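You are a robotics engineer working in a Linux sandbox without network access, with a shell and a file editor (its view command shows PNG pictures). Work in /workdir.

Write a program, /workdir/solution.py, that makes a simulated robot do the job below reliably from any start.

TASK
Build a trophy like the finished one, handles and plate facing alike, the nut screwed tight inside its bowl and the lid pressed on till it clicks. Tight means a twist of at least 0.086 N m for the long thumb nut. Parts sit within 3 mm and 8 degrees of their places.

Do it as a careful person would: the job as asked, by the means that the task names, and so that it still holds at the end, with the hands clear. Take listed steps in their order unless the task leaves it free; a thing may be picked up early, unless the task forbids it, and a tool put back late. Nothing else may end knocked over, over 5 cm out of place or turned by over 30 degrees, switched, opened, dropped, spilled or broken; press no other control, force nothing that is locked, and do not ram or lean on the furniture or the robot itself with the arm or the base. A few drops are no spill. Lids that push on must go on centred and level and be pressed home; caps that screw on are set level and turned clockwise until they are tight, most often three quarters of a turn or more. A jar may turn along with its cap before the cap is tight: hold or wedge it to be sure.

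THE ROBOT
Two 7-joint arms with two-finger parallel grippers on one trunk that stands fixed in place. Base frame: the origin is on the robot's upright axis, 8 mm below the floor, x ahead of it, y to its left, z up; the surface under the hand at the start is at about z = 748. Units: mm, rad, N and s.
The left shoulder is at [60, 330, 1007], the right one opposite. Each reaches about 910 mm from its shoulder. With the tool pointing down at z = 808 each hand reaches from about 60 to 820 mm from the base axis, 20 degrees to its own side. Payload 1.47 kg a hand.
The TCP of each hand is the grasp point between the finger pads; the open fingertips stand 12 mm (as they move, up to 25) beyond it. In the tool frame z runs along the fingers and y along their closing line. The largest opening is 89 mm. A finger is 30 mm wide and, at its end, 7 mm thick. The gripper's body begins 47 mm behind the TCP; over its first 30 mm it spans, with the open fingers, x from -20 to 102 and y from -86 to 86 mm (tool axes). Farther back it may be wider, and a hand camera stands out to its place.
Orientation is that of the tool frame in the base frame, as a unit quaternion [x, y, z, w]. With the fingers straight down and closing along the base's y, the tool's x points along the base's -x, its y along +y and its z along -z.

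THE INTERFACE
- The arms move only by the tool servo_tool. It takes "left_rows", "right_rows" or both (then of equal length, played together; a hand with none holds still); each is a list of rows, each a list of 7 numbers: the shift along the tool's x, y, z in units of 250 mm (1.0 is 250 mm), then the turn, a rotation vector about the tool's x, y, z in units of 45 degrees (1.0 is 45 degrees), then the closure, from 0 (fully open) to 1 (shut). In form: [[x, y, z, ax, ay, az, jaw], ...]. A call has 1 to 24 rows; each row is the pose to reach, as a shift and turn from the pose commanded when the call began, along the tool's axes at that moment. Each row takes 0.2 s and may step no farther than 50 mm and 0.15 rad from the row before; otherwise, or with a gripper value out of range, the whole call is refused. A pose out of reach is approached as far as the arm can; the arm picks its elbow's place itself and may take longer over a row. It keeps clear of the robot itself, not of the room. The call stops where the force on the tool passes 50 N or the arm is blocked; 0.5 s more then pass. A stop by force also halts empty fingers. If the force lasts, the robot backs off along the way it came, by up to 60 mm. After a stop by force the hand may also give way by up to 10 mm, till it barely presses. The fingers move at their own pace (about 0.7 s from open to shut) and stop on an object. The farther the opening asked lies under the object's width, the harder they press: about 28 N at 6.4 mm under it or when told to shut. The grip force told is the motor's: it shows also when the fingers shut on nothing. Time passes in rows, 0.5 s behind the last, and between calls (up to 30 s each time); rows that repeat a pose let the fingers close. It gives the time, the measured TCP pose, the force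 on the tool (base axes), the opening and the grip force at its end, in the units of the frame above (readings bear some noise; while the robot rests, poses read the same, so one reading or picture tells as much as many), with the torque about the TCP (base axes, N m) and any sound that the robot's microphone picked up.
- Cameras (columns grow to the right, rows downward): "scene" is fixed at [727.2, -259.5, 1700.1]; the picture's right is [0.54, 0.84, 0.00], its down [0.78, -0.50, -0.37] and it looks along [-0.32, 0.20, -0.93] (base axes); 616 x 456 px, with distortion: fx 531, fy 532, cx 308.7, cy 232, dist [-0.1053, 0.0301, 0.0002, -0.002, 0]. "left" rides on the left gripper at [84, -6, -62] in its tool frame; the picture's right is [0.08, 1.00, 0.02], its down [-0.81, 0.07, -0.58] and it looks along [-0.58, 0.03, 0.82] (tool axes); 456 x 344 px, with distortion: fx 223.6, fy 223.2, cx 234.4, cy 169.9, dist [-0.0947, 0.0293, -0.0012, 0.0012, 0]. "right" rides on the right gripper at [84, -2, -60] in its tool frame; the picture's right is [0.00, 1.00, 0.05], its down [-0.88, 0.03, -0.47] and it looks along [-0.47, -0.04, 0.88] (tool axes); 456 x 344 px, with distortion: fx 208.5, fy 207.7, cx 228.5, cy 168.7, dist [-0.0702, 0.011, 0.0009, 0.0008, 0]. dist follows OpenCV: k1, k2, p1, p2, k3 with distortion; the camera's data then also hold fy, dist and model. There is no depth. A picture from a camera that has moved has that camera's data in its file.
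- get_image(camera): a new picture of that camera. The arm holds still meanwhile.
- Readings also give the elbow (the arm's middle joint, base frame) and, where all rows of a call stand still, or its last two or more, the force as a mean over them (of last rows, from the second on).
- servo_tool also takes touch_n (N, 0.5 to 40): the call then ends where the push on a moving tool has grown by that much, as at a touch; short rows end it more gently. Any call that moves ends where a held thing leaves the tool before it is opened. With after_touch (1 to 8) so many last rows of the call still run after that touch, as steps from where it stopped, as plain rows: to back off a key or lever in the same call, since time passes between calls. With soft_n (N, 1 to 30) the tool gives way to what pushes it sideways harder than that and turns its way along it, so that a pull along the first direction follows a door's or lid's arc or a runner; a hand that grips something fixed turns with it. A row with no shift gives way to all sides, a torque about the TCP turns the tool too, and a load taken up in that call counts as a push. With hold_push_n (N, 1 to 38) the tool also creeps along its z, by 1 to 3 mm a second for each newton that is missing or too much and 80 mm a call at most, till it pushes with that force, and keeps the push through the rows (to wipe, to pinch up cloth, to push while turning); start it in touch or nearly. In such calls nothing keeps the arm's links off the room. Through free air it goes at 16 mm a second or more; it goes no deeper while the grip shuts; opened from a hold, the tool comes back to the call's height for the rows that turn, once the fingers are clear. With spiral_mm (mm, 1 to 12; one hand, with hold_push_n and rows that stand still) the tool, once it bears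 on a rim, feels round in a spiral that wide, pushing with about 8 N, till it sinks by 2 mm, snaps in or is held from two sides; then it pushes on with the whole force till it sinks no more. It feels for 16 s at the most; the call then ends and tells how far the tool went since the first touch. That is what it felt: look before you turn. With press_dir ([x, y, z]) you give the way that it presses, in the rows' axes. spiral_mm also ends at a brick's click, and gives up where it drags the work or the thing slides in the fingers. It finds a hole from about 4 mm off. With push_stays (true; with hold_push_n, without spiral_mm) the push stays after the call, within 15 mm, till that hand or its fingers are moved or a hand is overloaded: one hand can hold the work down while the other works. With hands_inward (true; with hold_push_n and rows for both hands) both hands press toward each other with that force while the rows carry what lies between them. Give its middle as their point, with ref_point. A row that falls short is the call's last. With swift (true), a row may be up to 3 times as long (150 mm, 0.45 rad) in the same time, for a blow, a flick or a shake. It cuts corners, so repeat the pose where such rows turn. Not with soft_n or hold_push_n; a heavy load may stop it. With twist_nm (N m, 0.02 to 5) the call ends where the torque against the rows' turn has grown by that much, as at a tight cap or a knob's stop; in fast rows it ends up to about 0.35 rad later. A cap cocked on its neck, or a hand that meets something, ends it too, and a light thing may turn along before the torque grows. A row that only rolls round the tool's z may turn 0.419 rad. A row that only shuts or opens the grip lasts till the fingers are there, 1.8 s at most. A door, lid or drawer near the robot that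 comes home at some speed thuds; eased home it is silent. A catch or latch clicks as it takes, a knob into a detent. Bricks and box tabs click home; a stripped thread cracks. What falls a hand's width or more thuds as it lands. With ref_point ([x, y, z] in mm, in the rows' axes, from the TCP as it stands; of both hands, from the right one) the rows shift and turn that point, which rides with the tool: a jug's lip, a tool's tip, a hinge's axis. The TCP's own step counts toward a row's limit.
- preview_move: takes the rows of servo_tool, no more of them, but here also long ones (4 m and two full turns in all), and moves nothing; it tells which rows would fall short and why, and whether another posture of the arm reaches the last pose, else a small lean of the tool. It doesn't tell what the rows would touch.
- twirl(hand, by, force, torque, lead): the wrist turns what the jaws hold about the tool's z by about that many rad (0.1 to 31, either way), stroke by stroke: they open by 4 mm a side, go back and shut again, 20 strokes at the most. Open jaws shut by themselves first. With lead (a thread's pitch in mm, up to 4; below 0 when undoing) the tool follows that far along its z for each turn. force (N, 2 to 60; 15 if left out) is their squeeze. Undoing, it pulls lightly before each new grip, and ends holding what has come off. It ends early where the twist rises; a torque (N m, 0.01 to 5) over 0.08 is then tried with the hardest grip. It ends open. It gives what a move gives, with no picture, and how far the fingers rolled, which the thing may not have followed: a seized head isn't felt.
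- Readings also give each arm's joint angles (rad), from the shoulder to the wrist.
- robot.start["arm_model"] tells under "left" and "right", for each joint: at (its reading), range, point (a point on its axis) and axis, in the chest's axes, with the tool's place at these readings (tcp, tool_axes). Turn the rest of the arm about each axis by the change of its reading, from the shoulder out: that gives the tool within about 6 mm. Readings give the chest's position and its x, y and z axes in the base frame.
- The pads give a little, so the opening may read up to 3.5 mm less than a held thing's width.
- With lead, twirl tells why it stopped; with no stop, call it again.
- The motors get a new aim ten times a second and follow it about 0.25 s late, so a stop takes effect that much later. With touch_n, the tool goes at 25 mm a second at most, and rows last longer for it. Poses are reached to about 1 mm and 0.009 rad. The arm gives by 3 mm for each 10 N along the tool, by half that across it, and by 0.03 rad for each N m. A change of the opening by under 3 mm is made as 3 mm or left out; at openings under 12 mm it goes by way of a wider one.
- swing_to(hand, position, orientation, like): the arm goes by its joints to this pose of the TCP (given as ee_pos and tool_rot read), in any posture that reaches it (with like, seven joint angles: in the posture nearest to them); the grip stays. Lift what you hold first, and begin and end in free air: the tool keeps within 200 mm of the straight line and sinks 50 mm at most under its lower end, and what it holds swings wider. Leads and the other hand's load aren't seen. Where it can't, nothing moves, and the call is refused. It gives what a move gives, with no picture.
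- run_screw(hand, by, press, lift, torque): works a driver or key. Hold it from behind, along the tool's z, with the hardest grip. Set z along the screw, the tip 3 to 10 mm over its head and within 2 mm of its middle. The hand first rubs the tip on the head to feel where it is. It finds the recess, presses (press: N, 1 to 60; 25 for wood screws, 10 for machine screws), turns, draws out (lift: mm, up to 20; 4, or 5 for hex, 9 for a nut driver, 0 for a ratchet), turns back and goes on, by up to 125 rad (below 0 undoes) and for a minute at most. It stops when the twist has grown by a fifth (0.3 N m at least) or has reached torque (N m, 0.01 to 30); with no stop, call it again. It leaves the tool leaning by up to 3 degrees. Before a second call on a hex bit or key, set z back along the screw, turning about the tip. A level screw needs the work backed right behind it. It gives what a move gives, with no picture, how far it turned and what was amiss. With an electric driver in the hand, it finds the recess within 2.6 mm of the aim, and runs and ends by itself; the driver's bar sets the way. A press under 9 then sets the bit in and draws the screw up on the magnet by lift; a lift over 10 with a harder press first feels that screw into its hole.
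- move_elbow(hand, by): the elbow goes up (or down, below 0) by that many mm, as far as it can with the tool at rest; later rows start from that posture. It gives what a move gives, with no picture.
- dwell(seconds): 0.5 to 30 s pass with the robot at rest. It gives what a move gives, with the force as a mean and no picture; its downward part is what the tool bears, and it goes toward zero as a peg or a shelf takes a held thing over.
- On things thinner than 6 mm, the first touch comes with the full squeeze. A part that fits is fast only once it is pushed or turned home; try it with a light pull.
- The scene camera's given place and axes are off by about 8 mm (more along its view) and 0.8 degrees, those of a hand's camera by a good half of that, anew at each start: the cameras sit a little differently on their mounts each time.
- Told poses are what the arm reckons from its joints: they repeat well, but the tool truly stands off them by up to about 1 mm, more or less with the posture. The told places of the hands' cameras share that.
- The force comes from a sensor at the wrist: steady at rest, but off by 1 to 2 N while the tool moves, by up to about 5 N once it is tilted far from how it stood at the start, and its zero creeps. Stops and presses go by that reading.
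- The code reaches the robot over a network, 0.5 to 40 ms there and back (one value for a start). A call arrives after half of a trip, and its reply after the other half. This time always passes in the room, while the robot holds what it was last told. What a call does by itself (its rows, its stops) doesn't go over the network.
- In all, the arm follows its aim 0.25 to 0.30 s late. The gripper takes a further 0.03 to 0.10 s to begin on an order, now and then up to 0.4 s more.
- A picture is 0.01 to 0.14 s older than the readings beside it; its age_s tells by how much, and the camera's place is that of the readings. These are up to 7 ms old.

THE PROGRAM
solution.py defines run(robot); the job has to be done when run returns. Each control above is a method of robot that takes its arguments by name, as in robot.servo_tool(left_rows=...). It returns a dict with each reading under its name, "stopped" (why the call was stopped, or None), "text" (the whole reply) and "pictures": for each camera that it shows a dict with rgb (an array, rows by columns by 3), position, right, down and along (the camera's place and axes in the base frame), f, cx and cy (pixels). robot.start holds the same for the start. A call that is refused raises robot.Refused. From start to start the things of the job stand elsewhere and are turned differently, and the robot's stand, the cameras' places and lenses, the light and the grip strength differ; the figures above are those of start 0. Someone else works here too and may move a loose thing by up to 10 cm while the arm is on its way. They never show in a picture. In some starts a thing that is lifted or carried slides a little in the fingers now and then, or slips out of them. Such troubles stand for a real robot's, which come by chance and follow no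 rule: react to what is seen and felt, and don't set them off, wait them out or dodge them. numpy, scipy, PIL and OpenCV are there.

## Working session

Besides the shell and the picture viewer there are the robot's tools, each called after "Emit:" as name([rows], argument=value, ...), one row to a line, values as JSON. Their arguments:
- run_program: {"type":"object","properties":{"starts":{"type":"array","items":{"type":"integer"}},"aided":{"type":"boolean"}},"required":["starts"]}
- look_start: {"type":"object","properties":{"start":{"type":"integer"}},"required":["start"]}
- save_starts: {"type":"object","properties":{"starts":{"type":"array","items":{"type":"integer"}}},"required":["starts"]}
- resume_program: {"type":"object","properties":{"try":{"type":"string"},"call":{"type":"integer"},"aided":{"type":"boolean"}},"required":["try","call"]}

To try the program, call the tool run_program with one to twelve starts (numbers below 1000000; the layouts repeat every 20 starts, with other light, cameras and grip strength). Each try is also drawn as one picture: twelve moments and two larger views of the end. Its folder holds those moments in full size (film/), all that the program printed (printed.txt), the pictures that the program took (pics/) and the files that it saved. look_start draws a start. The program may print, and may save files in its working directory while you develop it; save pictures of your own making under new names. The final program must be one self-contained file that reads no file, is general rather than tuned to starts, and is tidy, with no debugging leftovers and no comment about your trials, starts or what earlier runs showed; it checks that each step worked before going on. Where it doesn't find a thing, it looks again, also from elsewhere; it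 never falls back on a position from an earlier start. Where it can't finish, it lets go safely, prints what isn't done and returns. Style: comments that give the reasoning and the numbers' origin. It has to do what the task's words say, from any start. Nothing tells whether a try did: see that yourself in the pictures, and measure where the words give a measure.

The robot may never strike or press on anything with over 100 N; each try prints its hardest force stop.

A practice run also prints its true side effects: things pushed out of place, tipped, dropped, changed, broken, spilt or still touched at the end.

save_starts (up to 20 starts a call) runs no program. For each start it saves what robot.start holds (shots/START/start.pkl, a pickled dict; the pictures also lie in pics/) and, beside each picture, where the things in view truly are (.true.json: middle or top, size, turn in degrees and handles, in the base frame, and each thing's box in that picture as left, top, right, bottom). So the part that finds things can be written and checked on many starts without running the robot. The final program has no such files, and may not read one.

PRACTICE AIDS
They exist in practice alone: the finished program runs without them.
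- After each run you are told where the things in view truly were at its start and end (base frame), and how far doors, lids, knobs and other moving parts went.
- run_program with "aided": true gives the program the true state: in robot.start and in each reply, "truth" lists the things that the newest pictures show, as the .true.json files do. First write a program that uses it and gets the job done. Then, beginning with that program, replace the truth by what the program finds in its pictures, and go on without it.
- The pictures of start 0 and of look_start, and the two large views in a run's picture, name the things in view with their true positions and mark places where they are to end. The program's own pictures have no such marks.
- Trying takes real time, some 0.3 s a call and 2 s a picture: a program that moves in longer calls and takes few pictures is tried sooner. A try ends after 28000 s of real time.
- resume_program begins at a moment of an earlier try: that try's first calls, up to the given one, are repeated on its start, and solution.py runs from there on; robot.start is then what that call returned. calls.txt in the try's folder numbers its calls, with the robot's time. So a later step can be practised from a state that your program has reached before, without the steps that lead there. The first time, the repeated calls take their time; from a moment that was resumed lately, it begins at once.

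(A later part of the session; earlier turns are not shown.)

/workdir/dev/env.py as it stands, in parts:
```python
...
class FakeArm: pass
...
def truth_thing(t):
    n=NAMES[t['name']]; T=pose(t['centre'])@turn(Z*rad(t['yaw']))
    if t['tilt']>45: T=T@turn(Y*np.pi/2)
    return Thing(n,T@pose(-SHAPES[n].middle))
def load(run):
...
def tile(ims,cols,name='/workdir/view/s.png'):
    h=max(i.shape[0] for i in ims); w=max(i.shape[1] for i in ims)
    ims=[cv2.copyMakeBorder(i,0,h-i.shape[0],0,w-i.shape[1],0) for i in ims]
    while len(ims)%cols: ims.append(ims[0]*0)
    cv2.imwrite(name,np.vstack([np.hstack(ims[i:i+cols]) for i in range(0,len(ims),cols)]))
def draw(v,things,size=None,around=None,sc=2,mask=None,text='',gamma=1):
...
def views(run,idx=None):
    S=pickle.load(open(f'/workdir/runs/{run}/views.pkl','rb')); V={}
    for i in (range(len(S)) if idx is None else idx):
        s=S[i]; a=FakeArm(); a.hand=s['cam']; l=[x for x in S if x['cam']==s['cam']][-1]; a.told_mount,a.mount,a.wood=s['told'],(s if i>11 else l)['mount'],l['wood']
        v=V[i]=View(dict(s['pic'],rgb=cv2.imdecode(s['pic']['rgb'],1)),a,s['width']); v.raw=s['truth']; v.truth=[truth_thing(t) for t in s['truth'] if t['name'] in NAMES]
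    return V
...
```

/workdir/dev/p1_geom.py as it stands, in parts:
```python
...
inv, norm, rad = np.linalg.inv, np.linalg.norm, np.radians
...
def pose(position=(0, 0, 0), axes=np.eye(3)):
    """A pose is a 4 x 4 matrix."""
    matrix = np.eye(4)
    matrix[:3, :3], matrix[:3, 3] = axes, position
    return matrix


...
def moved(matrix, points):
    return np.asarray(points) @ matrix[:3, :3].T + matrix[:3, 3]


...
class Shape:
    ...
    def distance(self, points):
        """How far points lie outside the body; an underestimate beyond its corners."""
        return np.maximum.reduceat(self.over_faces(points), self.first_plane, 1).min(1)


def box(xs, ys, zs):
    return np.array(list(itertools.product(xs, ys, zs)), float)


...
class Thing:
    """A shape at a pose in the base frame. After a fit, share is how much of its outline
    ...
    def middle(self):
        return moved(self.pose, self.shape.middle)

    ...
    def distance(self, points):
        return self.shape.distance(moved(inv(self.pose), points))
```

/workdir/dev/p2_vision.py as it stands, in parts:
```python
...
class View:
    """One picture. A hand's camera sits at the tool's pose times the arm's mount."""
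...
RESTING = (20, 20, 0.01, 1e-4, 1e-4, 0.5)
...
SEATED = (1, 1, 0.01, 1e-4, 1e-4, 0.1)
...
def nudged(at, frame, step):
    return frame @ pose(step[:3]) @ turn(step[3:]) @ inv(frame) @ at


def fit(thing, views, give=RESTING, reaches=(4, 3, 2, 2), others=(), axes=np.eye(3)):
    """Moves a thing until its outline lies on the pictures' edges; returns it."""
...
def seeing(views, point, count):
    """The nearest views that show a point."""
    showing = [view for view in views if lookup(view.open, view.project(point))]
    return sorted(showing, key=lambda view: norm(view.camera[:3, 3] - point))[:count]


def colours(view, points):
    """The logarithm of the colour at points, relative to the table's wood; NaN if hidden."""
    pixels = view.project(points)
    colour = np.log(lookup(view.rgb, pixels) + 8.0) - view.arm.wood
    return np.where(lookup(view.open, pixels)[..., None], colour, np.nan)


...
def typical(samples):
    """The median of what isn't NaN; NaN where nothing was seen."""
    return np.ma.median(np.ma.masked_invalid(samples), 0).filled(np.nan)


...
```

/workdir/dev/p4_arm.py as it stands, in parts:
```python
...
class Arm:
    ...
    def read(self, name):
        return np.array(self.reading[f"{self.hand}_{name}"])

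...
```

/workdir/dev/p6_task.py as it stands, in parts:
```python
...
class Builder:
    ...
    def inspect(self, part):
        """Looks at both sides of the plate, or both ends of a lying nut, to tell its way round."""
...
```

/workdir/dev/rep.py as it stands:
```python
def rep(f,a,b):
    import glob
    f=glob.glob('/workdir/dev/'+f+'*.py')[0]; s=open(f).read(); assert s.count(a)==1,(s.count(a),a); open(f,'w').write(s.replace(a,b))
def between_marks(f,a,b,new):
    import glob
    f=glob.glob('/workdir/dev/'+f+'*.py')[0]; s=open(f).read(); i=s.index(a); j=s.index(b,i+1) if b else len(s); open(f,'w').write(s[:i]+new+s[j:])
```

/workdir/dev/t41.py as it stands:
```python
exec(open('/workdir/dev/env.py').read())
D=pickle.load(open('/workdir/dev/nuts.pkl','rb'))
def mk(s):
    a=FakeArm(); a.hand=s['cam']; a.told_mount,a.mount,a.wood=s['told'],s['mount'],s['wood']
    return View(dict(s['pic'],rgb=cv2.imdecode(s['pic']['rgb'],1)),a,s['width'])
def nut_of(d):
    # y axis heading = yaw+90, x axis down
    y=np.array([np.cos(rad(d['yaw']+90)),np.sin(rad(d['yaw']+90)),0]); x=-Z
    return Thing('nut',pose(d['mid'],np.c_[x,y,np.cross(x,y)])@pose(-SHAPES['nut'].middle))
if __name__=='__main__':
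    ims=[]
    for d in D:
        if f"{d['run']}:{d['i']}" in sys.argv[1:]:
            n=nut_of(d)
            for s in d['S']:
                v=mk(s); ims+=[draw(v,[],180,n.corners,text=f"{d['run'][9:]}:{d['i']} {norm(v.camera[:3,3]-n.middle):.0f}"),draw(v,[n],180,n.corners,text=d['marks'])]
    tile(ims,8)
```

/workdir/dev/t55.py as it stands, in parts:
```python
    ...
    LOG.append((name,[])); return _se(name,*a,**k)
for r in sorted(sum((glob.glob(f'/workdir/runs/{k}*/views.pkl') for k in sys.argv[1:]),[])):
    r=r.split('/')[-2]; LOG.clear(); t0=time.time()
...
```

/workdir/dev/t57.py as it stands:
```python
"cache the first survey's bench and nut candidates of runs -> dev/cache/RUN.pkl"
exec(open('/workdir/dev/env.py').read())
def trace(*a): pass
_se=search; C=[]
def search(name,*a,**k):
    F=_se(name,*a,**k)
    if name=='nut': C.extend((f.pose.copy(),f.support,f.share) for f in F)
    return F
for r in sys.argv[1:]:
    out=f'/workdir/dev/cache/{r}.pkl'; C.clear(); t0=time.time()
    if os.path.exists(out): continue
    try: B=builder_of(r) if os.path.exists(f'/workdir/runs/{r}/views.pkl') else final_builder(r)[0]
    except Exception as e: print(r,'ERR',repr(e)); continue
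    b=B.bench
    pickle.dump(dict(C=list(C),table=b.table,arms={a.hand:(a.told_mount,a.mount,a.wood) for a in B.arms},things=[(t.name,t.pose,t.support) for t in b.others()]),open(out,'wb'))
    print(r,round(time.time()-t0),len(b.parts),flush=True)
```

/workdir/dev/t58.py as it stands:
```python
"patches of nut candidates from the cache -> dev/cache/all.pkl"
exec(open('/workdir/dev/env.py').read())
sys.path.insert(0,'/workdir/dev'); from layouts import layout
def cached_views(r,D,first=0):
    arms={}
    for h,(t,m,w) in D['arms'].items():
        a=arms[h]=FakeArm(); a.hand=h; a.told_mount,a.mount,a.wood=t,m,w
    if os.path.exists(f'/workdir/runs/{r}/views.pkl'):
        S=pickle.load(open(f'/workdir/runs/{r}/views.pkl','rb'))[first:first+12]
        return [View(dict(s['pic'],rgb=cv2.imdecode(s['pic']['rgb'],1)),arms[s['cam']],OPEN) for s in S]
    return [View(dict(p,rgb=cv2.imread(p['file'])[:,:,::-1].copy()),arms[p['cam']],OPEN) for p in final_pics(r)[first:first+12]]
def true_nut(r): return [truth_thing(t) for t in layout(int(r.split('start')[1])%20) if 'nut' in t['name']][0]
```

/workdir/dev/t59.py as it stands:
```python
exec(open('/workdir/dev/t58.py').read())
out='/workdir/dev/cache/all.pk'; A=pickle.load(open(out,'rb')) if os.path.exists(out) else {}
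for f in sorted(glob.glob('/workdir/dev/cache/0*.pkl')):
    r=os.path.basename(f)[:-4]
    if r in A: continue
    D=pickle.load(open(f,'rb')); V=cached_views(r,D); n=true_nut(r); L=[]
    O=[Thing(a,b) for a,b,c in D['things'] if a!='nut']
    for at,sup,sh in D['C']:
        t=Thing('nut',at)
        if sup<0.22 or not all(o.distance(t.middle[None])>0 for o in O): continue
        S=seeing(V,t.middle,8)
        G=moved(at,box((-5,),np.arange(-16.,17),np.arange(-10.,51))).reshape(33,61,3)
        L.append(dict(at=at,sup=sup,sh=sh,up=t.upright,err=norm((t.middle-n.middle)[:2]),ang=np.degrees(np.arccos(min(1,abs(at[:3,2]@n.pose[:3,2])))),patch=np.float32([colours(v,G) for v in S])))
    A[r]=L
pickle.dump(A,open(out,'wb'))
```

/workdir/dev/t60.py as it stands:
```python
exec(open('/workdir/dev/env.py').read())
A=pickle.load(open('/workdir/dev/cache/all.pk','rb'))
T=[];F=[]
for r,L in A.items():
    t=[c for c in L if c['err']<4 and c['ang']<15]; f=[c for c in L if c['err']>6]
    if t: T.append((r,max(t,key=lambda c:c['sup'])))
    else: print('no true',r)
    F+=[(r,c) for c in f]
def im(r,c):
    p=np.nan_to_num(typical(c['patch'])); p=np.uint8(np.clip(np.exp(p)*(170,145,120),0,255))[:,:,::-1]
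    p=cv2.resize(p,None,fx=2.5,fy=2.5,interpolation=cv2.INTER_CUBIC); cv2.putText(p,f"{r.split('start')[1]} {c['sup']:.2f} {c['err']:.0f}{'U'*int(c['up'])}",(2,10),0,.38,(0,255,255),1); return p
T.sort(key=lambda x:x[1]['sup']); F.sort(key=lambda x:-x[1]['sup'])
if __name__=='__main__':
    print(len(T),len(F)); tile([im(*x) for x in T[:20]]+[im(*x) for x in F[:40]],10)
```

View /workdir/view/s.png

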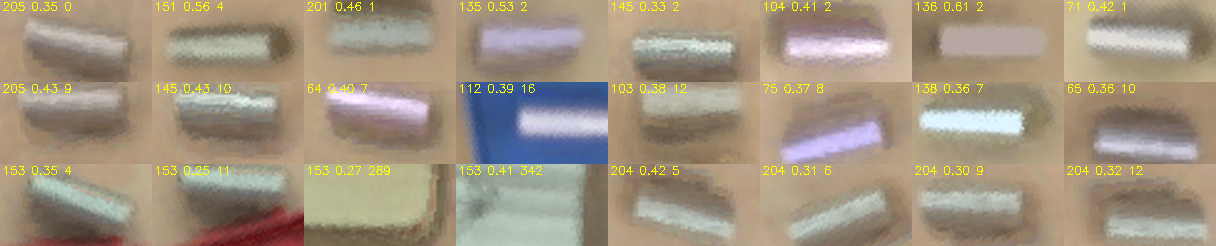

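```bash
cd /workdir; export OMP_NUM_THREADS=1 OPENBLAS_NUM_THREADS=1; python3 dev/t59.py
cat > dev/t64.py <<'E'
__name__='x'
exec(open('/workdir/dev/t60.py').read())
y,z=np.meshgrid(np.arange(-16.,17),np.arange(-30.,31),indexing='ij')
o=[]
for r,c in T:
    if c['up']: continue
    h=np.nan_to_num(typical(c['patch']@(-1,0,1)))
    o.append((np.percentile(h[(abs(y)<4)&(abs(z)<17)],50),np.median(h[(abs(y)>9)|(abs(z)>25)]),r.split('start')[1]))
print(' '.join(f'{r}:{a:.2f}/{b:.2f}' for a,b,r in sorted(o)))
E
python3 dev/t64.py; wc -l dev/t57.log
```

```text
no true 033_start153
no true 036_start204
136:0.23/-0.02 151:0.25/-0.01 205:0.26/0.00 103:0.26/-0.03 132:0.28/1.12 102:0.29/1.25 149:0.29/-0.03 111:0.29/0.03 140:0.29/1.27 203:0.29/-0.03 201:0.30/0.00 71:0.31/0.05 200:0.31/1.09 68:0.32/1.16 109:0.32/-0.01 100:0.33/1.15 123:0.33/-0.04 145:0.33/0.01 107:0.35/1.23 121:0.36/0.01 104:0.36/0.07 147:0.36/1.21 157:0.36/1.21 101:0.36/0.02 148:0.38/1.12 64:0.38/0.05 130:0.39/0.00 65:0.40/-0.01 112:0.41/1.33 63:0.42/-0.03 69:0.42/-0.01 135:0.43/0.04 122:0.46/1.30 159:0.46/1.20 78:0.49/0.03 138:0.51/0.03 120:0.52/1.37 119:0.55/1.33 75:0.55/0.03 124:0.60/0.04
46 dev/t57.log
```

```bash
cd /workdir; export OMP_NUM_THREADS=1 OPENBLAS_NUM_THREADS=1
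cat > dev/t65.py <<'E'
exec(open('/workdir/dev/t58.py').read())
def steel_band(nut, views):
    y, z = np.mgrid[-22:23, -22:63]
    band, fits = np.float32((abs(y) < 6) & (abs(z - 20) < 20))[12:-12, 12:-12], []
    for angle in rad(np.arange(-24, 25, 3)):
        at = nudged(nut.pose, pose(nut.middle), (0, 0, 0, 0, 0, angle))
        points = moved(at, np.dstack([0 * y - 4, y, z]))
        hue = np.nan_to_num(typical([colours(view, points) @ (-1, 0, 1) for view in views]))
        steel = np.float32(np.interp(hue, (0, 0.3, 0.6, 1), (0, 1, 1, 0)))
        _, match, _, (along, aside) = cv2.minMaxLoc(cv2.matchTemplate(steel, band, cv2.TM_CCOEFF_NORMED))
        w=steel[aside:aside+band.shape[0],along:along+band.shape[1]]
        fits.append((match, at @ pose((0, aside - 12, along - 12)), w[band>0].mean()-w[band==0].mean(),w))
    return max(fits, key=lambda it: it[0])
if __name__=='__main__':
  out='/workdir/dev/cache/band.pk'; A=pickle.load(open(out,'rb')) if os.path.exists(out) else {}
  for f in sorted(glob.glob('/workdir/dev/cache/0*.pkl')):
    r=os.path.basename(f)[:-4]
    if r in A: continue
    D=pickle.load(open(f,'rb')); V=cached_views(r,D); n=true_nut(r); L=[]
    O=[Thing(a,b) for a,b,c in D['things'] if a!='nut']
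    for at,sup,sh in D['C']:
        t=Thing('nut',at)
        if t.upright or sup<0.2 or not all(o.distance(t.middle[None])>0 for o in O): continue
        S=seeing(V,t.middle,8); m,t.pose,con,w=steel_band(t,S)
        e=moved(inv(n.pose),t.middle)-n.shape.middle
        L.append(dict(sup=sup,m=m,con=con,w=w,e=e[1:],err=norm((t.middle-n.middle)[:2]),nup=n.upright,ang=np.degrees(np.arccos(min(1,abs(t.pose[:3,2]@n.pose[:3,2]))))))
    A[r]=L; pickle.dump(A,open(out,'wb'))
E
cat > dev/t66.py <<'E'
exec(open('/workdir/dev/env.py').read())
A=pickle.load(open('/workdir/dev/cache/band.pk','rb')); T=[];F=[]
for r,L in A.items():
    t=[c for c in L if c['err']<25 and not c['nup']]
    if t: T.append((r,max(t,key=lambda c:c['m'])))
    F+=[(r,c) for c in L if c['err']>25 or c['nup']]
for k in ('m','con'): print(k,len(T),np.sort([c[k] for r,c in T])[:8],np.sort([c[k] for r,c in F])[::-1][:8])
print(np.sort([c['ang'] for r,c in T])[-6:],np.sort(np.abs([c['e'] for r,c in T]),0)[-6:].T)
def im(r,c):
    p=cv2.resize(np.uint8(c['w']*200),None,fx=2.5,fy=2.5); p=np.dstack([p]*3); cv2.putText(p,f"{r.split('start')[1]} {c['m']:.2f} {c['con']:.2f} {c['err']:.0f}",(2,10),0,.38,(0,255,255),1); p[:,-1]=255; p[-1]=255; return p
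tile([im(*x) for x in sorted(T,key=lambda x:x[1]['m'])[:16]+sorted(F,key=lambda x:-x[1]['m'])[:16]],8)
E
timeout 550 python3 dev/t65.py; python3 dev/t66.py
```

```text
m 45 [0.64 0.67 0.71 0.71 0.72 0.74 0.74 0.75] [0.75 0.75 0.75 0.75 0.73 0.73 0.73 0.72]
con 45 [0.54 0.55 0.55 0.6  0.61 0.62 0.63 0.64] [0.67 0.65 0.65 0.65 0.65 0.64 0.64 0.63]
[2.31 2.94 2.97 3.92 4.53 7.69] [[2.02 2.15 2.33 2.57 2.66 2.9 ]
 [1.34 1.35 1.36 1.44 1.67 2.11]]
```

View /workdir/view/s.png

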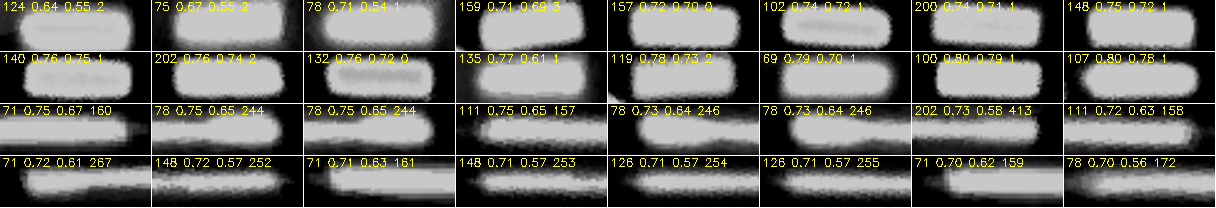

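```bash
cd /workdir; export OMP_NUM_THREADS=1 OPENBLAS_NUM_THREADS=1; wc -l dev/t57.log; pgrep -fa t57.py | head -3
cat > dev/t65.py <<'E'
exec(open('/workdir/dev/t58.py').read())
def steel_band(nut, views):
    y, z = np.mgrid[-26:27, -22:63]
    band, fits = np.float32((abs(y) < 8) & (abs(z - 20) < 21))[12:-12, 12:-12], []
    for angle in rad(np.arange(-24, 25, 3)):
        at = nudged(nut.pose, pose(nut.middle), (0, 0, 0, 0, 0, angle))
        points = moved(at, np.dstack([0 * y - 4, y, z]))
        hue = np.nan_to_num(typical([colours(view, points) @ (-1, 0, 1) for view in views]))
        steel = np.float32(np.interp(hue, (0.05, 0.3, 0.6, 0.95), (0, 1, 1, 0)))
        _, match, _, (along, aside) = cv2.minMaxLoc(cv2.matchTemplate(steel, band, cv2.TM_CCOEFF))
        w=steel[aside:aside+band.shape[0],along:along+band.shape[1]]
        fits.append((match, at @ pose((0, aside - 12, along - 12)), w[9:-9,12:-12].mean()-max(w[:3,12:-12].mean(),w[-3:,12:-12].mean(),w[11:-11,:4].mean(),w[11:-11,-4:].mean()),w))
    return max(fits, key=lambda it: it[0])
if __name__=='__main__':
  out='/workdir/dev/cache/band.pk'; A=pickle.load(open(out,'rb')) if os.path.exists(out) else {}
  for f in sorted(glob.glob('/workdir/dev/cache/0*.pkl')):
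    r=os.path.basename(f)[:-4]
    if r in A: continue
    D=pickle.load(open(f,'rb')); V=cached_views(r,D); n=true_nut(r); L=[]
    O=[Thing(a,b) for a,b,c in D['things'] if a!='nut']
    for at,sup,sh in D['C']:
        t=Thing('nut',at)
        if t.upright or sup<0.2 or not all(o.distance(t.middle[None])>0 for o in O): continue
        S=seeing(V,t.middle,8); m,t.pose,con,w=steel_band(t,S)
        e=moved(inv(n.pose),t.middle)-n.shape.middle
        L.append(dict(sup=sup,m=m,con=con,w=w,e=e[1:],err=norm((t.middle-n.middle)[:2]),nup=n.upright,ang=np.degrees(np.arccos(min(1,abs(t.pose[:3,2]@n.pose[:3,2]))))))
    A[r]=L; pickle.dump(A,open(out,'wb'))
E
sed -i "s/key=lambda c:c\['m'\]/key=lambda c:c['con']/; s/x\[1\]\['m'\]/x[1]['con']/g; s/{c\['m'\]:.2f}/{c['sup']:.2f}/" dev/t66.py
rm -f dev/cache/band.pk; timeout 560 python3 dev/t65.py; python3 dev/t66.py
```

```text
56 dev/t57.log
17276 xargs -P2 -n4 python3 dev/t57.py
m 50 [211.7  213.16 224.54 231.04 266.62 268.71 279.15 280.47] [251.33 251.33 240.23 240.23 235.62 235.31 224.32 220.58]
con 50 [0.68 0.72 0.72 0.75 0.8  0.86 0.86 0.88] [0.43 0.43 0.42 0.42 0.41 0.41 0.39 0.39]
[1.99 2.06 2.52 2.66 3.27 3.69] [[2.02 2.4  2.57 2.66 2.71 2.91]
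 [1.21 1.34 1.36 1.44 1.53 1.96]]
```

View /workdir/view/s.png

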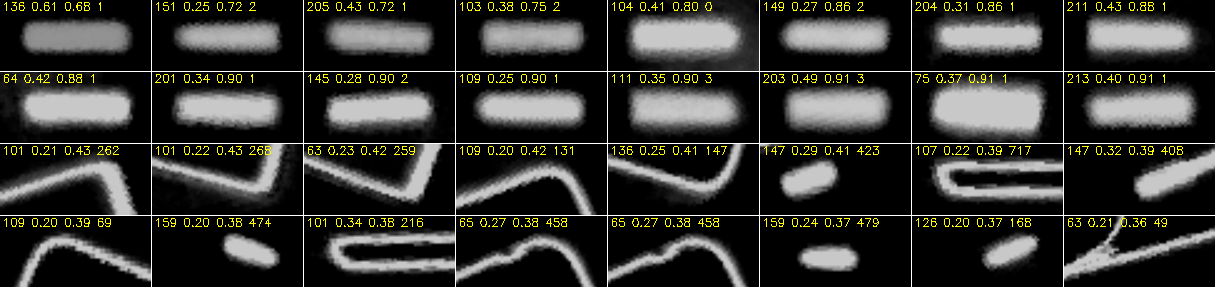

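```bash
cd /workdir; grep -n "nut" runs/033_start145/trace.txt | cut -c1-200 | head -30; cat dev/t42.py
```

```text
25:42 #11 stock nut <nut 0.43 [ 437.4 -269.4  742. ] y1 t90 E[1.4 9.6 3. ] t90> <nut 0.33 [ 437.1 -280.4  742. ] y2 t90 E[ 1.1 -1.4  3. ] t90>
156:282 #39 stock nut <nut 0.48 [ 438.2 -275.8  739. ] y-9 t90 E[ 2.2  3.2 -0. ] t90> <nut 0.41 [ 439.1 -269.   739. ] y-186 t90 E[ 3.1 10.  -0. ] t90>
275:482 #57 confirm <nut 0.32 [ 437.3 -275.9  739. ] y-11 t90 E[ 1.3  3.1 -0. ] t90> 0.36
276:482 #57 inspect [ 7.9 32.3] <nut 0.48 [ 437.5 -275.9  739. ] y-191 t90 E[ 1.5  3.1 -0. ] t90>
277:482 #57 MOVE <nut 0.48 [ 437.5 -275.9  739. ] y-191 t90 E[ 1.5  3.1 -0. ] t90> left 10.53 -90.00 32
281:494 #58 confirm <nut 0.37 [ 438.4 -275.7  739. ] y-188 t90 E[ 2.4  3.3 -0. ] t90> 0.35
284:500 #59 confirm <nut 0.21 [ 438.3 -277.1  739. ] y-192 t90 E[ 2.3  1.9 -0. ] t90> 0.24
285:500 #59 SETBACK the nut isn't where it was
302:543 #71 stock nut <nut 0.48 [ 437.4 -269.9  739. ] y1 t90 E[ 1.4  9.1 -0. ] t90> <nut 0.48 [ 437.4 -269.9  739. ] y1 t90 E[ 1.4  9.1 -0. ] t90>
315:589 #74 confirm <nut 0.29 [ 435.9 -272.3  739. ] y2 t90 E[-0.1  6.7 -0. ] t90> 0.44
316:589 #74 inspect [ 4.8 42.9] <nut 0.48 [ 435.5 -272.3  739. ] y-178 t90 E[-0.5  6.7 -0. ] t90>
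317:589 #74 MOVE <nut 0.48 [ 435.5 -272.3  739. ] y-178 t90 E[-0.5  6.7 -0. ] t90> left 10.61 -90.00 32
321:601 #75 confirm <nut 0.28 [ 436.4 -272.6  739. ] y-178 t90 E[ 0.4  6.4 -0. ] t90> 0.55
324:607 #76 confirm <nut 0.32 [ 435.4 -273.3  739. ] y-178 t90 E[-0.6  5.7 -0. ] t90> 0.48
331:620 #77 expected <nut 0.00 [509.6  88.  935. ] y34 t0 E[-2.4 -1.   2. ] t6>
332:620 #77 in hand <nut 0.53 [509.3  87.9 930. ] y34 t0 E[-2.7 -1.1 -3. ] t6> [-0.3 -0.1 -5. ]
345:634 #78 placed <nut 0.14 [508.8  88.1 894. ] y12 t0 E[-15.2 -11.9   5. ] t50>
350:639 #79 placed <nut 0.07 [510.3  88.2 894. ] y11 t0 E[-13.7 -11.8   5. ] t50>
355:642 #80 placed <nut 0.07 [509.5  88.  888. ] y11 t0 E[-14.5 -12.   -1. ] t50>
371:681 #92 stock nut <nut 0.38 [496.5  19.6 769. ] y-169 t90 E[ -27.5  -80.4 -120. ] t50> <nut 0.31 [ 685.6 -109.   739. ] y-144 t90 E[ 161.6 -209.  -150. ] t50>
376:710 #93 placed <nut 0.05 [509.   88.4 894. ] y12 t0 E[-15.  -11.6   5. ] t50>
381:716 #94 placed <nut 0.15 [510.1  88.5 888. ] y12 t0 E[-13.9 -11.5  -1. ] t50>
398:756 #106 stock nut <nut 0.31 [710.8 142.3 739. ] y-183 t90 E[ 186.8   42.3 -150. ] t50> <nut 0.31 [ 633.  -113.1  739. ] y-94 t90 E[ 109.  -213.1 -150. ] t50>
403:784 #107 placed <nut 0.18 [509.1  87.5 894. ] y11 t0 E[-14.9 -12.5   5. ] t50>
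408:788 #108 placed <nut 0.07 [509.4  89.  888. ] y11 t0 E[-14.6 -11.   -1. ] t50>
425:828 #120 stock nut <nut 0.38 [689.  429.1 739. ] y86 t90 E[ 165.   329.1 -150. ] t50> <nut 0.35 [ 698.6 -271.2  739. ] y25 t90 E[ 174.6 -371.2 -150. ] t50>
430:860 #121 placed <nut 0.09 [510.3  88.3 894. ] y12 t0 E[-13.7 -11.7   5. ] t50>
435:867 #122 placed <nut 0.18 [509.   88.6 888. ] y12 t0 E[-15.  -11.4  -1. ] t50>
452:911 #134 stock nut <nut 0.33 [547.5  63.5 769. ] y-261 t90 E[  23.5  -36.5 -120. ] t50> <nut 0.32 [ 632.5 -111.8  739. ] y-95 t90 E[ 108.5 -211.8 -150. ] t50>
457:942 #135 placed <nut 0.19 [508.9  88.8 894. ] y12 t0 E[-15.1 -11.2   5. ] t50>
__name__='x'
exec(open('/workdir/dev/t41.py').read())
data=[]
for d in D:
    if d['run']=='024_start102' and d['i']==44: continue
    n=nut_of(d)
    if d['ok'] is False: n.pose=n.pose@n.half_turn(X)
    V=[mk(s) for s in d['S']]
    V.sort(key=lambda v:moved(inv(n.pose),v.camera[:3,3])[2])   # first sees the foot (open)
    data.append((d,n,V))
def ev(f,name):
    m=np.array([[f(V[0],n,0),f(V[1],n,40)] for d,n,V in data]); g=m[:,0]/np.maximum(m[:,1],.005); o=np.argsort(g)
    print(name,'open min %.2f closed max %.2f'%(m[:,0].min(),m[:,1].max()),[(data[k][0]['run'][9:],*np.round(m[k],2).tolist()) for k in o[:5]])
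def refit():
    E=[];S=[]
    for d,n,V in data:
        p=fit(Thing('nut',n.pose),V,RESTING,(8,6,4,3,2)); fit(p,V); n.pose=p.pose; S.append((p.support,p.share))
        t=[t for t in d['S'][1]['truth'] if 'nut' in t['name']]
        if t: E.append((p.middle-t[0]['centre'])@p.pose[:3,:3])
    E=np.array(E); print('err rms',np.sqrt((E**2).mean(0)),'max',abs(E).max(0),'mean',E.mean(0),'support',np.min(S,0),np.mean(S,0))
f=lambda v,n,h:bore([v],n.pose@n.half_turn(X) if h else n.pose)
ev(f,'as run'); refit(); ev(f,'refit')
e=NUT_GLEAM.edges; NUT_GLEAM.edges=e[:,(e[0,:,0]<-2.3)|(abs(e[1,:,2])>0.1)]
refit(); ev(f,'clip')
```

```bash
cd /workdir; export OMP_NUM_THREADS=1 OPENBLAS_NUM_THREADS=1; pkill xargs; pkill -f t57.py; (python3 dev/t57.py $(cd runs; ls -d 043*) > dev/t57.log 2>&1 &)
cat > dev/t67.py <<'E'
"collect close-ups of lying nuts -> dev/cache/close.pk"
exec(open('/workdir/dev/env.py').read())
A=[]
for f in sorted(sum((glob.glob(f'/workdir/runs/{k}*/views.pkl') for k in ('021','024','032','033','034','035','037','041')),[])):
    r=f.split('/')[-2]; S=pickle.load(open(f,'rb')); txt=open(f'/workdir/runs/{r}/trace.txt').read()
    conf=[int(k) for k in re.findall(r'#(\d+) confirm <nut',txt)]
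    for k in [int(k) for k in re.findall(r'#(\d+) inspect[^<\n]*<nut',txt)]:
        idx=[k-1,k]+[j for j in (k+1,k+2) if j in conf]
        t=[t for j in idx for t in S[j]['truth'] if 'nut' in t['name']]
        if t and norm(np.subtract(t[0]['centre'],t[-1]['centre']))<1.5: A.append(dict(run=r,k=k,S=[S[j] for j in idx],t=t[0]))
pickle.dump(A,open('/workdir/dev/cache/close.pk','wb')); print(len(A))
E
python3 dev/t67.py
cat > dev/t68.py <<'E'
__name__='x'
exec(open('/workdir/dev/t65.py').read())
A=pickle.load(open('/workdir/dev/cache/close.pk','rb'))
def mk(s):
    a=FakeArm(); a.told_mount,a.mount,a.wood=s['told'],s['mount'],s['wood']; return View(dict(s['pic'],rgb=cv2.imdecode(s['pic']['rgb'],1)),a,s['width'])
def err(t,n): return [*(moved(inv(n.pose),t.middle)-n.shape.middle)[1:],np.degrees(np.arcsin(t.pose[:3,2]@n.pose[:3,1]))]
def show(name,E):
    E=np.array(E); print(name,len(E),'rms',np.sqrt((E[:,:3]**2).mean(0)),'max',np.sort(abs(E[:,:3]),0)[-3:].T.tolist().__repr__()[:0],np.sort(abs(E[:,:3]),0)[-3:].T.ravel(),'low',np.sort(E[:,3])[:6])
E
cat > dev/t69.py <<'E'
exec(open('/workdir/dev/t68.py').read())
R=collections.defaultdict(list)
for d in A:
    V=[mk(s) for s in d['S']]; n=truth_thing(d['t'])
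    for name,S in (('inspect',V[:2]),('above',V[2:3]),('low',V[3:4]),('all',V if len(V)==4 else [])):
        if not S: continue
        t=Thing('nut',n.pose); _,t.pose,con,w=steel_band(t,S); R[name+' hue'].append(err(t,n)+[con])
        e=fit(Thing('nut',t.pose),S,RESTING,(8,6,4,3,2)); R[name+' hue+edge'].append(err(e,n)+[e.share])
        e=fit(Thing('nut',t.pose),S,RESTING,(2,2)); R[name+' hue+edge2'].append(err(e,n)+[e.share])
for k,E in R.items(): show(k,E)
E
python3 dev/t69.py
```

```text
101
inspect hue 101 rms [ 7.5   6.2  17.55] max  [15.44 15.84 15.84 12.29 13.19 13.82 24.   24.   24.  ] low [-0.03 -0.03 -0.03 -0.02 -0.02 -0.01]
inspect hue+edge 101 rms [ 8.06  7.66 15.75] max  [16.38 17.51 17.61 14.7  14.89 16.5  30.73 31.64 31.84] low [0.04 0.04 0.04 0.04 0.05 0.06]
inspect hue+edge2 101 rms [ 7.57  6.34 16.92] max  [15.6  15.86 15.99 13.49 13.5  14.23 27.07 27.42 28.51] low [0.02 0.03 0.03 0.03 0.03 0.03]
above hue 101 rms [ 7.54  6.19 17.53] max  [15.03 15.84 15.84 11.63 12.   12.56 24.   24.   24.  ] low [-0.09 -0.03 -0.03 -0.02 -0.02 -0.01]
above hue+edge 101 rms [ 9.02  7.15 18.16] max  [19.   19.84 20.36 13.06 14.08 14.85 39.44 41.85 42.26] low [0.04 0.05 0.05 0.05 0.06 0.06]
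above hue+edge2 101 rms [ 7.8   6.35 17.26] max  [15.14 15.53 15.89 12.17 12.39 12.53 29.14 31.76 35.3 ] low [0.01 0.01 0.02 0.02 0.02 0.03]
low hue 99 rms [ 7.62  4.85 18.1 ] max  [15.84 15.84 15.84  8.84  9.24 11.27 24.   24.   24.  ] low [-0.04 -0.04 -0.04 -0.03 -0.03 -0.03]
low hue+edge 99 rms [ 8.74 10.57 16.73] max  [20.65 22.27 22.53 24.01 27.84 68.45 37.28 40.78 45.19] low [0.01 0.02 0.04 0.05 0.05 0.06]
low hue+edge2 99 rms [ 7.76  5.38 17.41] max  [16.88 17.19 18.   10.61 10.88 11.07 27.15 28.3  35.82] low [0.01 0.01 0.02 0.03 0.03 0.03]
all hue 99 rms [ 8.22  6.25 17.55] max  [15.84 15.84 15.84 13.57 13.82 13.82 24.   24.   24.  ] low [-0.04 -0.03 -0.03 -0.02 -0.02 -0.02]
all hue+edge 99 rms [ 9.22  6.67 18.2 ] max  [19.47 19.48 19.74 12.53 12.59 13.26 32.76 35.67 36.78] low [0.04 0.05 0.05 0.06 0.06 0.06]
all hue+edge2 99 rms [ 8.27  6.31 17.23] max  [15.94 15.96 16.26 13.9  13.92 13.92 25.47 25.78 26.56] low [0.03 0.03 0.03 0.03 0.03 0.04]
```

```bash
cd /workdir; export OMP_NUM_THREADS=1 OPENBLAS_NUM_THREADS=1; python3 - <<'E'
exec(open('/workdir/dev/t68.py').read())
print(A[0]['t']); ims=[]
for d in A[::9]:
    n=truth_thing(d['t']); m=true_nut(d['run']); print(d['run'],d['k'],d['t']['yaw'],d['t']['tilt'],n.middle,n.pose[:3,2],m.middle,m.pose[:3,2])
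    ims.append(draw(mk(d['S'][0]),[n],size=200,around=n.middle+box((-30,30),(-30,30),(0,))))
tile(ims,6)
E
```

```text
{'name': 'long thumb nut', 'centre': [522.0, -390.0, 740.0], 'size': [16.0, 16.0, 40.0], 'yaw': 167.0, 'tilt': 90, 'foot_top_z': [732.0, 749.0]}
021_start63 60 167.0 90 [ 522. -390.  740.] [-0.97  0.22  0.  ] [ 522. -390.  744.] [-0.97  0.22  0.  ]
024_start100 60 -129.0 90 [551. 208. 749.] [-0.63 -0.78  0.  ] [552. 209. 760.] [ 0.77 -0.64  0.  ]
024_start102 116 142.0 90 [422. 254. 755.] [-0.79  0.62  0.  ] [379. 194. 755.] [0.56 0.83 0.  ]
024_start104 96 -77.0 90 [ 439. -282.  740.] [ 0.22 -0.97  0.  ] [ 439. -283.  758.] [0.98 0.19 0.  ]
032_start120 46 -129.0 90 [551. 208. 752.] [-0.63 -0.78  0.  ] [552. 209. 760.] [ 0.77 -0.64  0.  ]
032_start138 50 120.0 90 [ 566. -477.  754.] [-0.5   0.87  0.  ] [ 567. -476.  751.] [-0.5   0.87  0.  ]
033_start153 59 83.0 90 [440. -12. 746.] [0.12 0.99 0.  ] [ 610. -334.  739.] [0.87 0.48 0.  ]
034_start164 56 11.0 90 [ 439. -283.  741.] [0.98 0.19 0.  ] [ 439. -283.  758.] [0.98 0.19 0.  ]
035_start168 58 92.0 90 [ 427. -370.  747.] [-0.03  1.    0.  ] [ 427. -372.  760.] [-1.  0.  0.]
035_start179 47 71.0 90 [482.  42. 746.] [0.33 0.95 0.  ] [564. 445. 751.] [ 0.93 -0.37  0.  ]
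041_start303 71 167.0 90 [ 522. -390.  754.] [-0.97  0.22  0.  ] [ 522. -390.  744.] [-0.97  0.22  0.  ]
041_start319 71 -109.0 90 [564. 443. 747.] [-0.33 -0.95  0.  ] [564. 445. 751.] [ 0.93 -0.37  0.  ]
```

View /workdir/view/s.png

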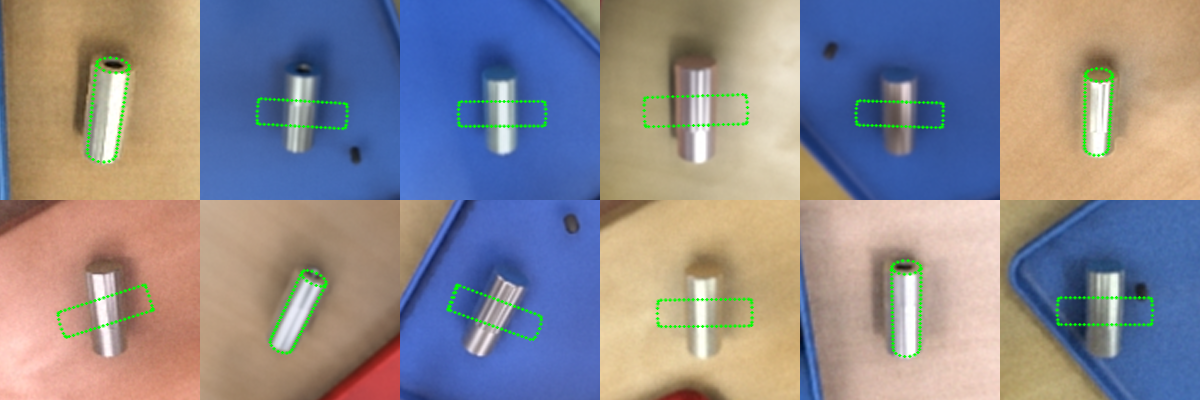

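```bash
cd /workdir; export OMP_NUM_THREADS=1 OPENBLAS_NUM_THREADS=1; python3 - <<'E'
exec(open('/workdir/dev/t68.py').read())
for d in A:
    V=[mk(s) for s in d['S']]
    d['t']=max([d['t'],dict(d['t'],yaw=d['t']['yaw']+90)],key=lambda t:fit(truth_thing(t),V).support)
pickle.dump(A,open('/workdir/dev/cache/close.pk','wb'))
E
python3 dev/t69.py
```

```text
inspect hue 101 rms [0.74 1.29 3.59] max  [ 2.    2.23  3.    3.    3.    3.    9.   12.   24.  ] low [0.41 0.41 0.44 0.45 0.56 0.57]
inspect hue+edge 101 rms [1.15 0.8  4.24] max  [ 2.58  3.07  3.61  1.54  1.58  1.59  7.31 11.73 28.78] low [0.06 0.28 0.32 0.33 0.37 0.37]
inspect hue+edge2 101 rms [0.91 1.14 3.84] max  [ 2.37  2.46  2.94  2.45  2.89  2.99  8.42 12.   24.84] low [0.03 0.27 0.32 0.33 0.34 0.34]
above hue 101 rms [0.8  2.   3.63] max  [ 2.    2.    2.88  3.94  3.99  4.    6.   12.   24.  ] low [0.26 0.37 0.48 0.53 0.54 0.56]
above hue+edge 101 rms [1.1  1.05 4.05] max  [ 2.41  3.32  3.46  2.33  3.42  4.7   8.63 14.62 24.9 ] low [0.07 0.24 0.24 0.24 0.3  0.31]
above hue+edge2 101 rms [0.95 1.62 3.94] max  [ 2.15  2.97  3.08  4.05  4.18  4.82  7.92 12.54 25.43] low [0.04 0.21 0.23 0.25 0.29 0.3 ]
low hue 99 rms [1.55 3.91 4.69] max  [ 3.84  5.5   6.5   6.15  6.28  7.38 12.   12.   24.  ] low [0.03 0.19 0.21 0.28 0.3  0.31]
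low hue+edge 99 rms [1.39 2.48 5.13] max  [ 3.17  4.1   5.22  5.69 10.44 12.69 10.99 14.04 29.46] low [0.11 0.2  0.21 0.21 0.26 0.28]
low hue+edge2 99 rms [1.54 3.89 4.52] max  [ 3.5   5.28  5.86  7.27  7.3   9.25  9.18 12.1  23.25] low [0.08 0.12 0.14 0.16 0.16 0.18]
all hue 99 rms [0.73 2.06 3.57] max  [ 2.    2.    2.    3.    3.    4.05  6.   12.   24.  ] low [0.19 0.39 0.5  0.52 0.52 0.54]
all hue+edge 99 rms [1.06 0.76 3.44] max  [ 2.36  2.51  3.1   1.79  1.84  1.85  7.51 11.47 19.56] low [0.07 0.3  0.31 0.32 0.33 0.34]
all hue+edge2 99 rms [0.84 1.62 3.6 ] max  [ 2.2   2.34  2.53  2.9   3.32  3.54  7.24 12.84 21.96] low [0.06 0.23 0.24 0.24 0.25 0.28]
```

```bash
cd /workdir; export OMP_NUM_THREADS=1 OPENBLAS_NUM_THREADS=1; grep -n "^def bore" dev/p*.py; python3 - <<'E'
import sys; sys.path.insert(0,'/workdir/dev')
from rep import rep
rep('p3','''def bore(views, at):
''','''def steel_map(views, at, margin=0):
    """A map, in mm, round a nut that lies at this pose: 1 for the hue of steel (0.2 to 0.6),
    0 for that of wood (0) or of the blue tray (1.1). Shadows make edges, but leave hues alone."""
    y, z = np.mgrid[-14 - margin:15 + margin, -10 - margin:51 + margin]
    points = moved(at, np.dstack([0 * y - 4, y, z]))
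    hue = np.nan_to_num(typical([colours(view, points) @ (-1, 0, 1) for view in views]))
    return np.float32(np.interp(hue, (0.05, 0.3, 0.6, 0.95), (0, 1, 1, 0)))


def steeliness(views, at):
    """How much more steel shows on a lying nut than on any of its four sides: 0.7 to 1 if it is
    there, and up to 0.45 for the end of a brush or the edge of a card."""
    steel = steel_map(views, at)
    sides = steel[:3, 12:-12], steel[-3:, 12:-12], steel[11:-11, :4], steel[11:-11, -4:]
    return steel[9:-9, 12:-12].mean() - max(side.mean() for side in sides)


def centred_on_steel(nut, views):
    """A lying nut's pose, moved by up to 12 mm and 24 degrees to cover a patch of steel."""
    patch, fits = np.pad(np.ones((15, 41), np.float32), [(7, 7), (10, 10)]), []
    for angle in rad(np.arange(-24, 25, 3)):
        at = nudged(nut.pose, pose(nut.middle), (0, 0, 0, 0, 0, angle))
        matches = cv2.matchTemplate(steel_map(views, at, 12), patch, cv2.TM_CCOEFF)
        _, match, _, (along, aside) = cv2.minMaxLoc(matches)
        fits.append((match, at @ pose((0, aside - 12, along - 12))))
    return max(fits, key=lambda it: it[0])[1]


def bore(views, at):
''')
E
cat > dev/t70.py <<'E'
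exec(open('/workdir/dev/t68.py').read())
R=collections.defaultdict(list)
for d in A:
    V=[mk(s) for s in d['S']]; n=truth_thing(d['t'])
    for _ in range(2): n.pose=centred_on_steel(n,V[:2])
    p=fit(Thing('nut',n.pose),V[:2],RESTING,(8,6,4,3,2)); R['inspect'].append((p.share,steeliness(V[:2],p.pose))); fit(p,V[:2])
    for name,S in (('above',V[2:3]),('low',V[3:4])):
        if not S: continue
        e=fit(Thing('nut',p.pose),S,SEATED,(8,6,4,3,2)); R[name].append((e.share,steeliness(S,e.pose)))
        for tag,q in (('y8',p.pose@pose((0,8,0))),('z10',p.pose@pose((0,0,10))),('a30',nudged(p.pose,pose(p.middle),(0,0,0,0,0,.52))),('y30',p.pose@pose((0,30,0)))):
            e=fit(Thing('nut',q),S,SEATED,(8,6,4,3,2)); R[name+tag].append((e.share,steeliness(S,e.pose)))
for k,E in R.items():
    E=np.array(E); o=E[:,0].argsort()
    if k in('inspect','above','low'): print(k,E[o[:7]].T)
    else: print(k,'edge pass',(E[:,0]>.26).sum(),'hue pass',(E[:,1]>.45).sum(),'either',((E[:,0]>.26)|(E[:,1]>.45)).sum())
E
python3 dev/t70.py; cat dev/t57.log
```

```text
dev/p3_find.py:61:def bore(views, at):
inspect [[0.28 0.32 0.33 0.37 0.37 0.38 0.39]
 [0.56 0.86 0.88 0.89 0.97 0.88 0.91]]
above [[0.29 0.37 0.39 0.39 0.4  0.42 0.43]
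 [0.75 0.91 0.61 0.47 0.53 0.34 0.48]]
abovey8 edge pass 84 hue pass 0 either 84
abovez10 edge pass 94 hue pass 28 either 94
abovea30 edge pass 16 hue pass 41 either 42
abovey30 edge pass 3 hue pass 0 either 3
low [[0.29 0.29 0.32 0.34 0.36 0.36 0.37]
 [0.25 0.35 0.27 0.39 0.37 0.62 0.22]]
lowy8 edge pass 61 hue pass 1 either 61
lowz10 edge pass 90 hue pass 38 either 94
lowa30 edge pass 7 hue pass 26 either 27
lowy30 edge pass 10 hue pass 0 either 10
```

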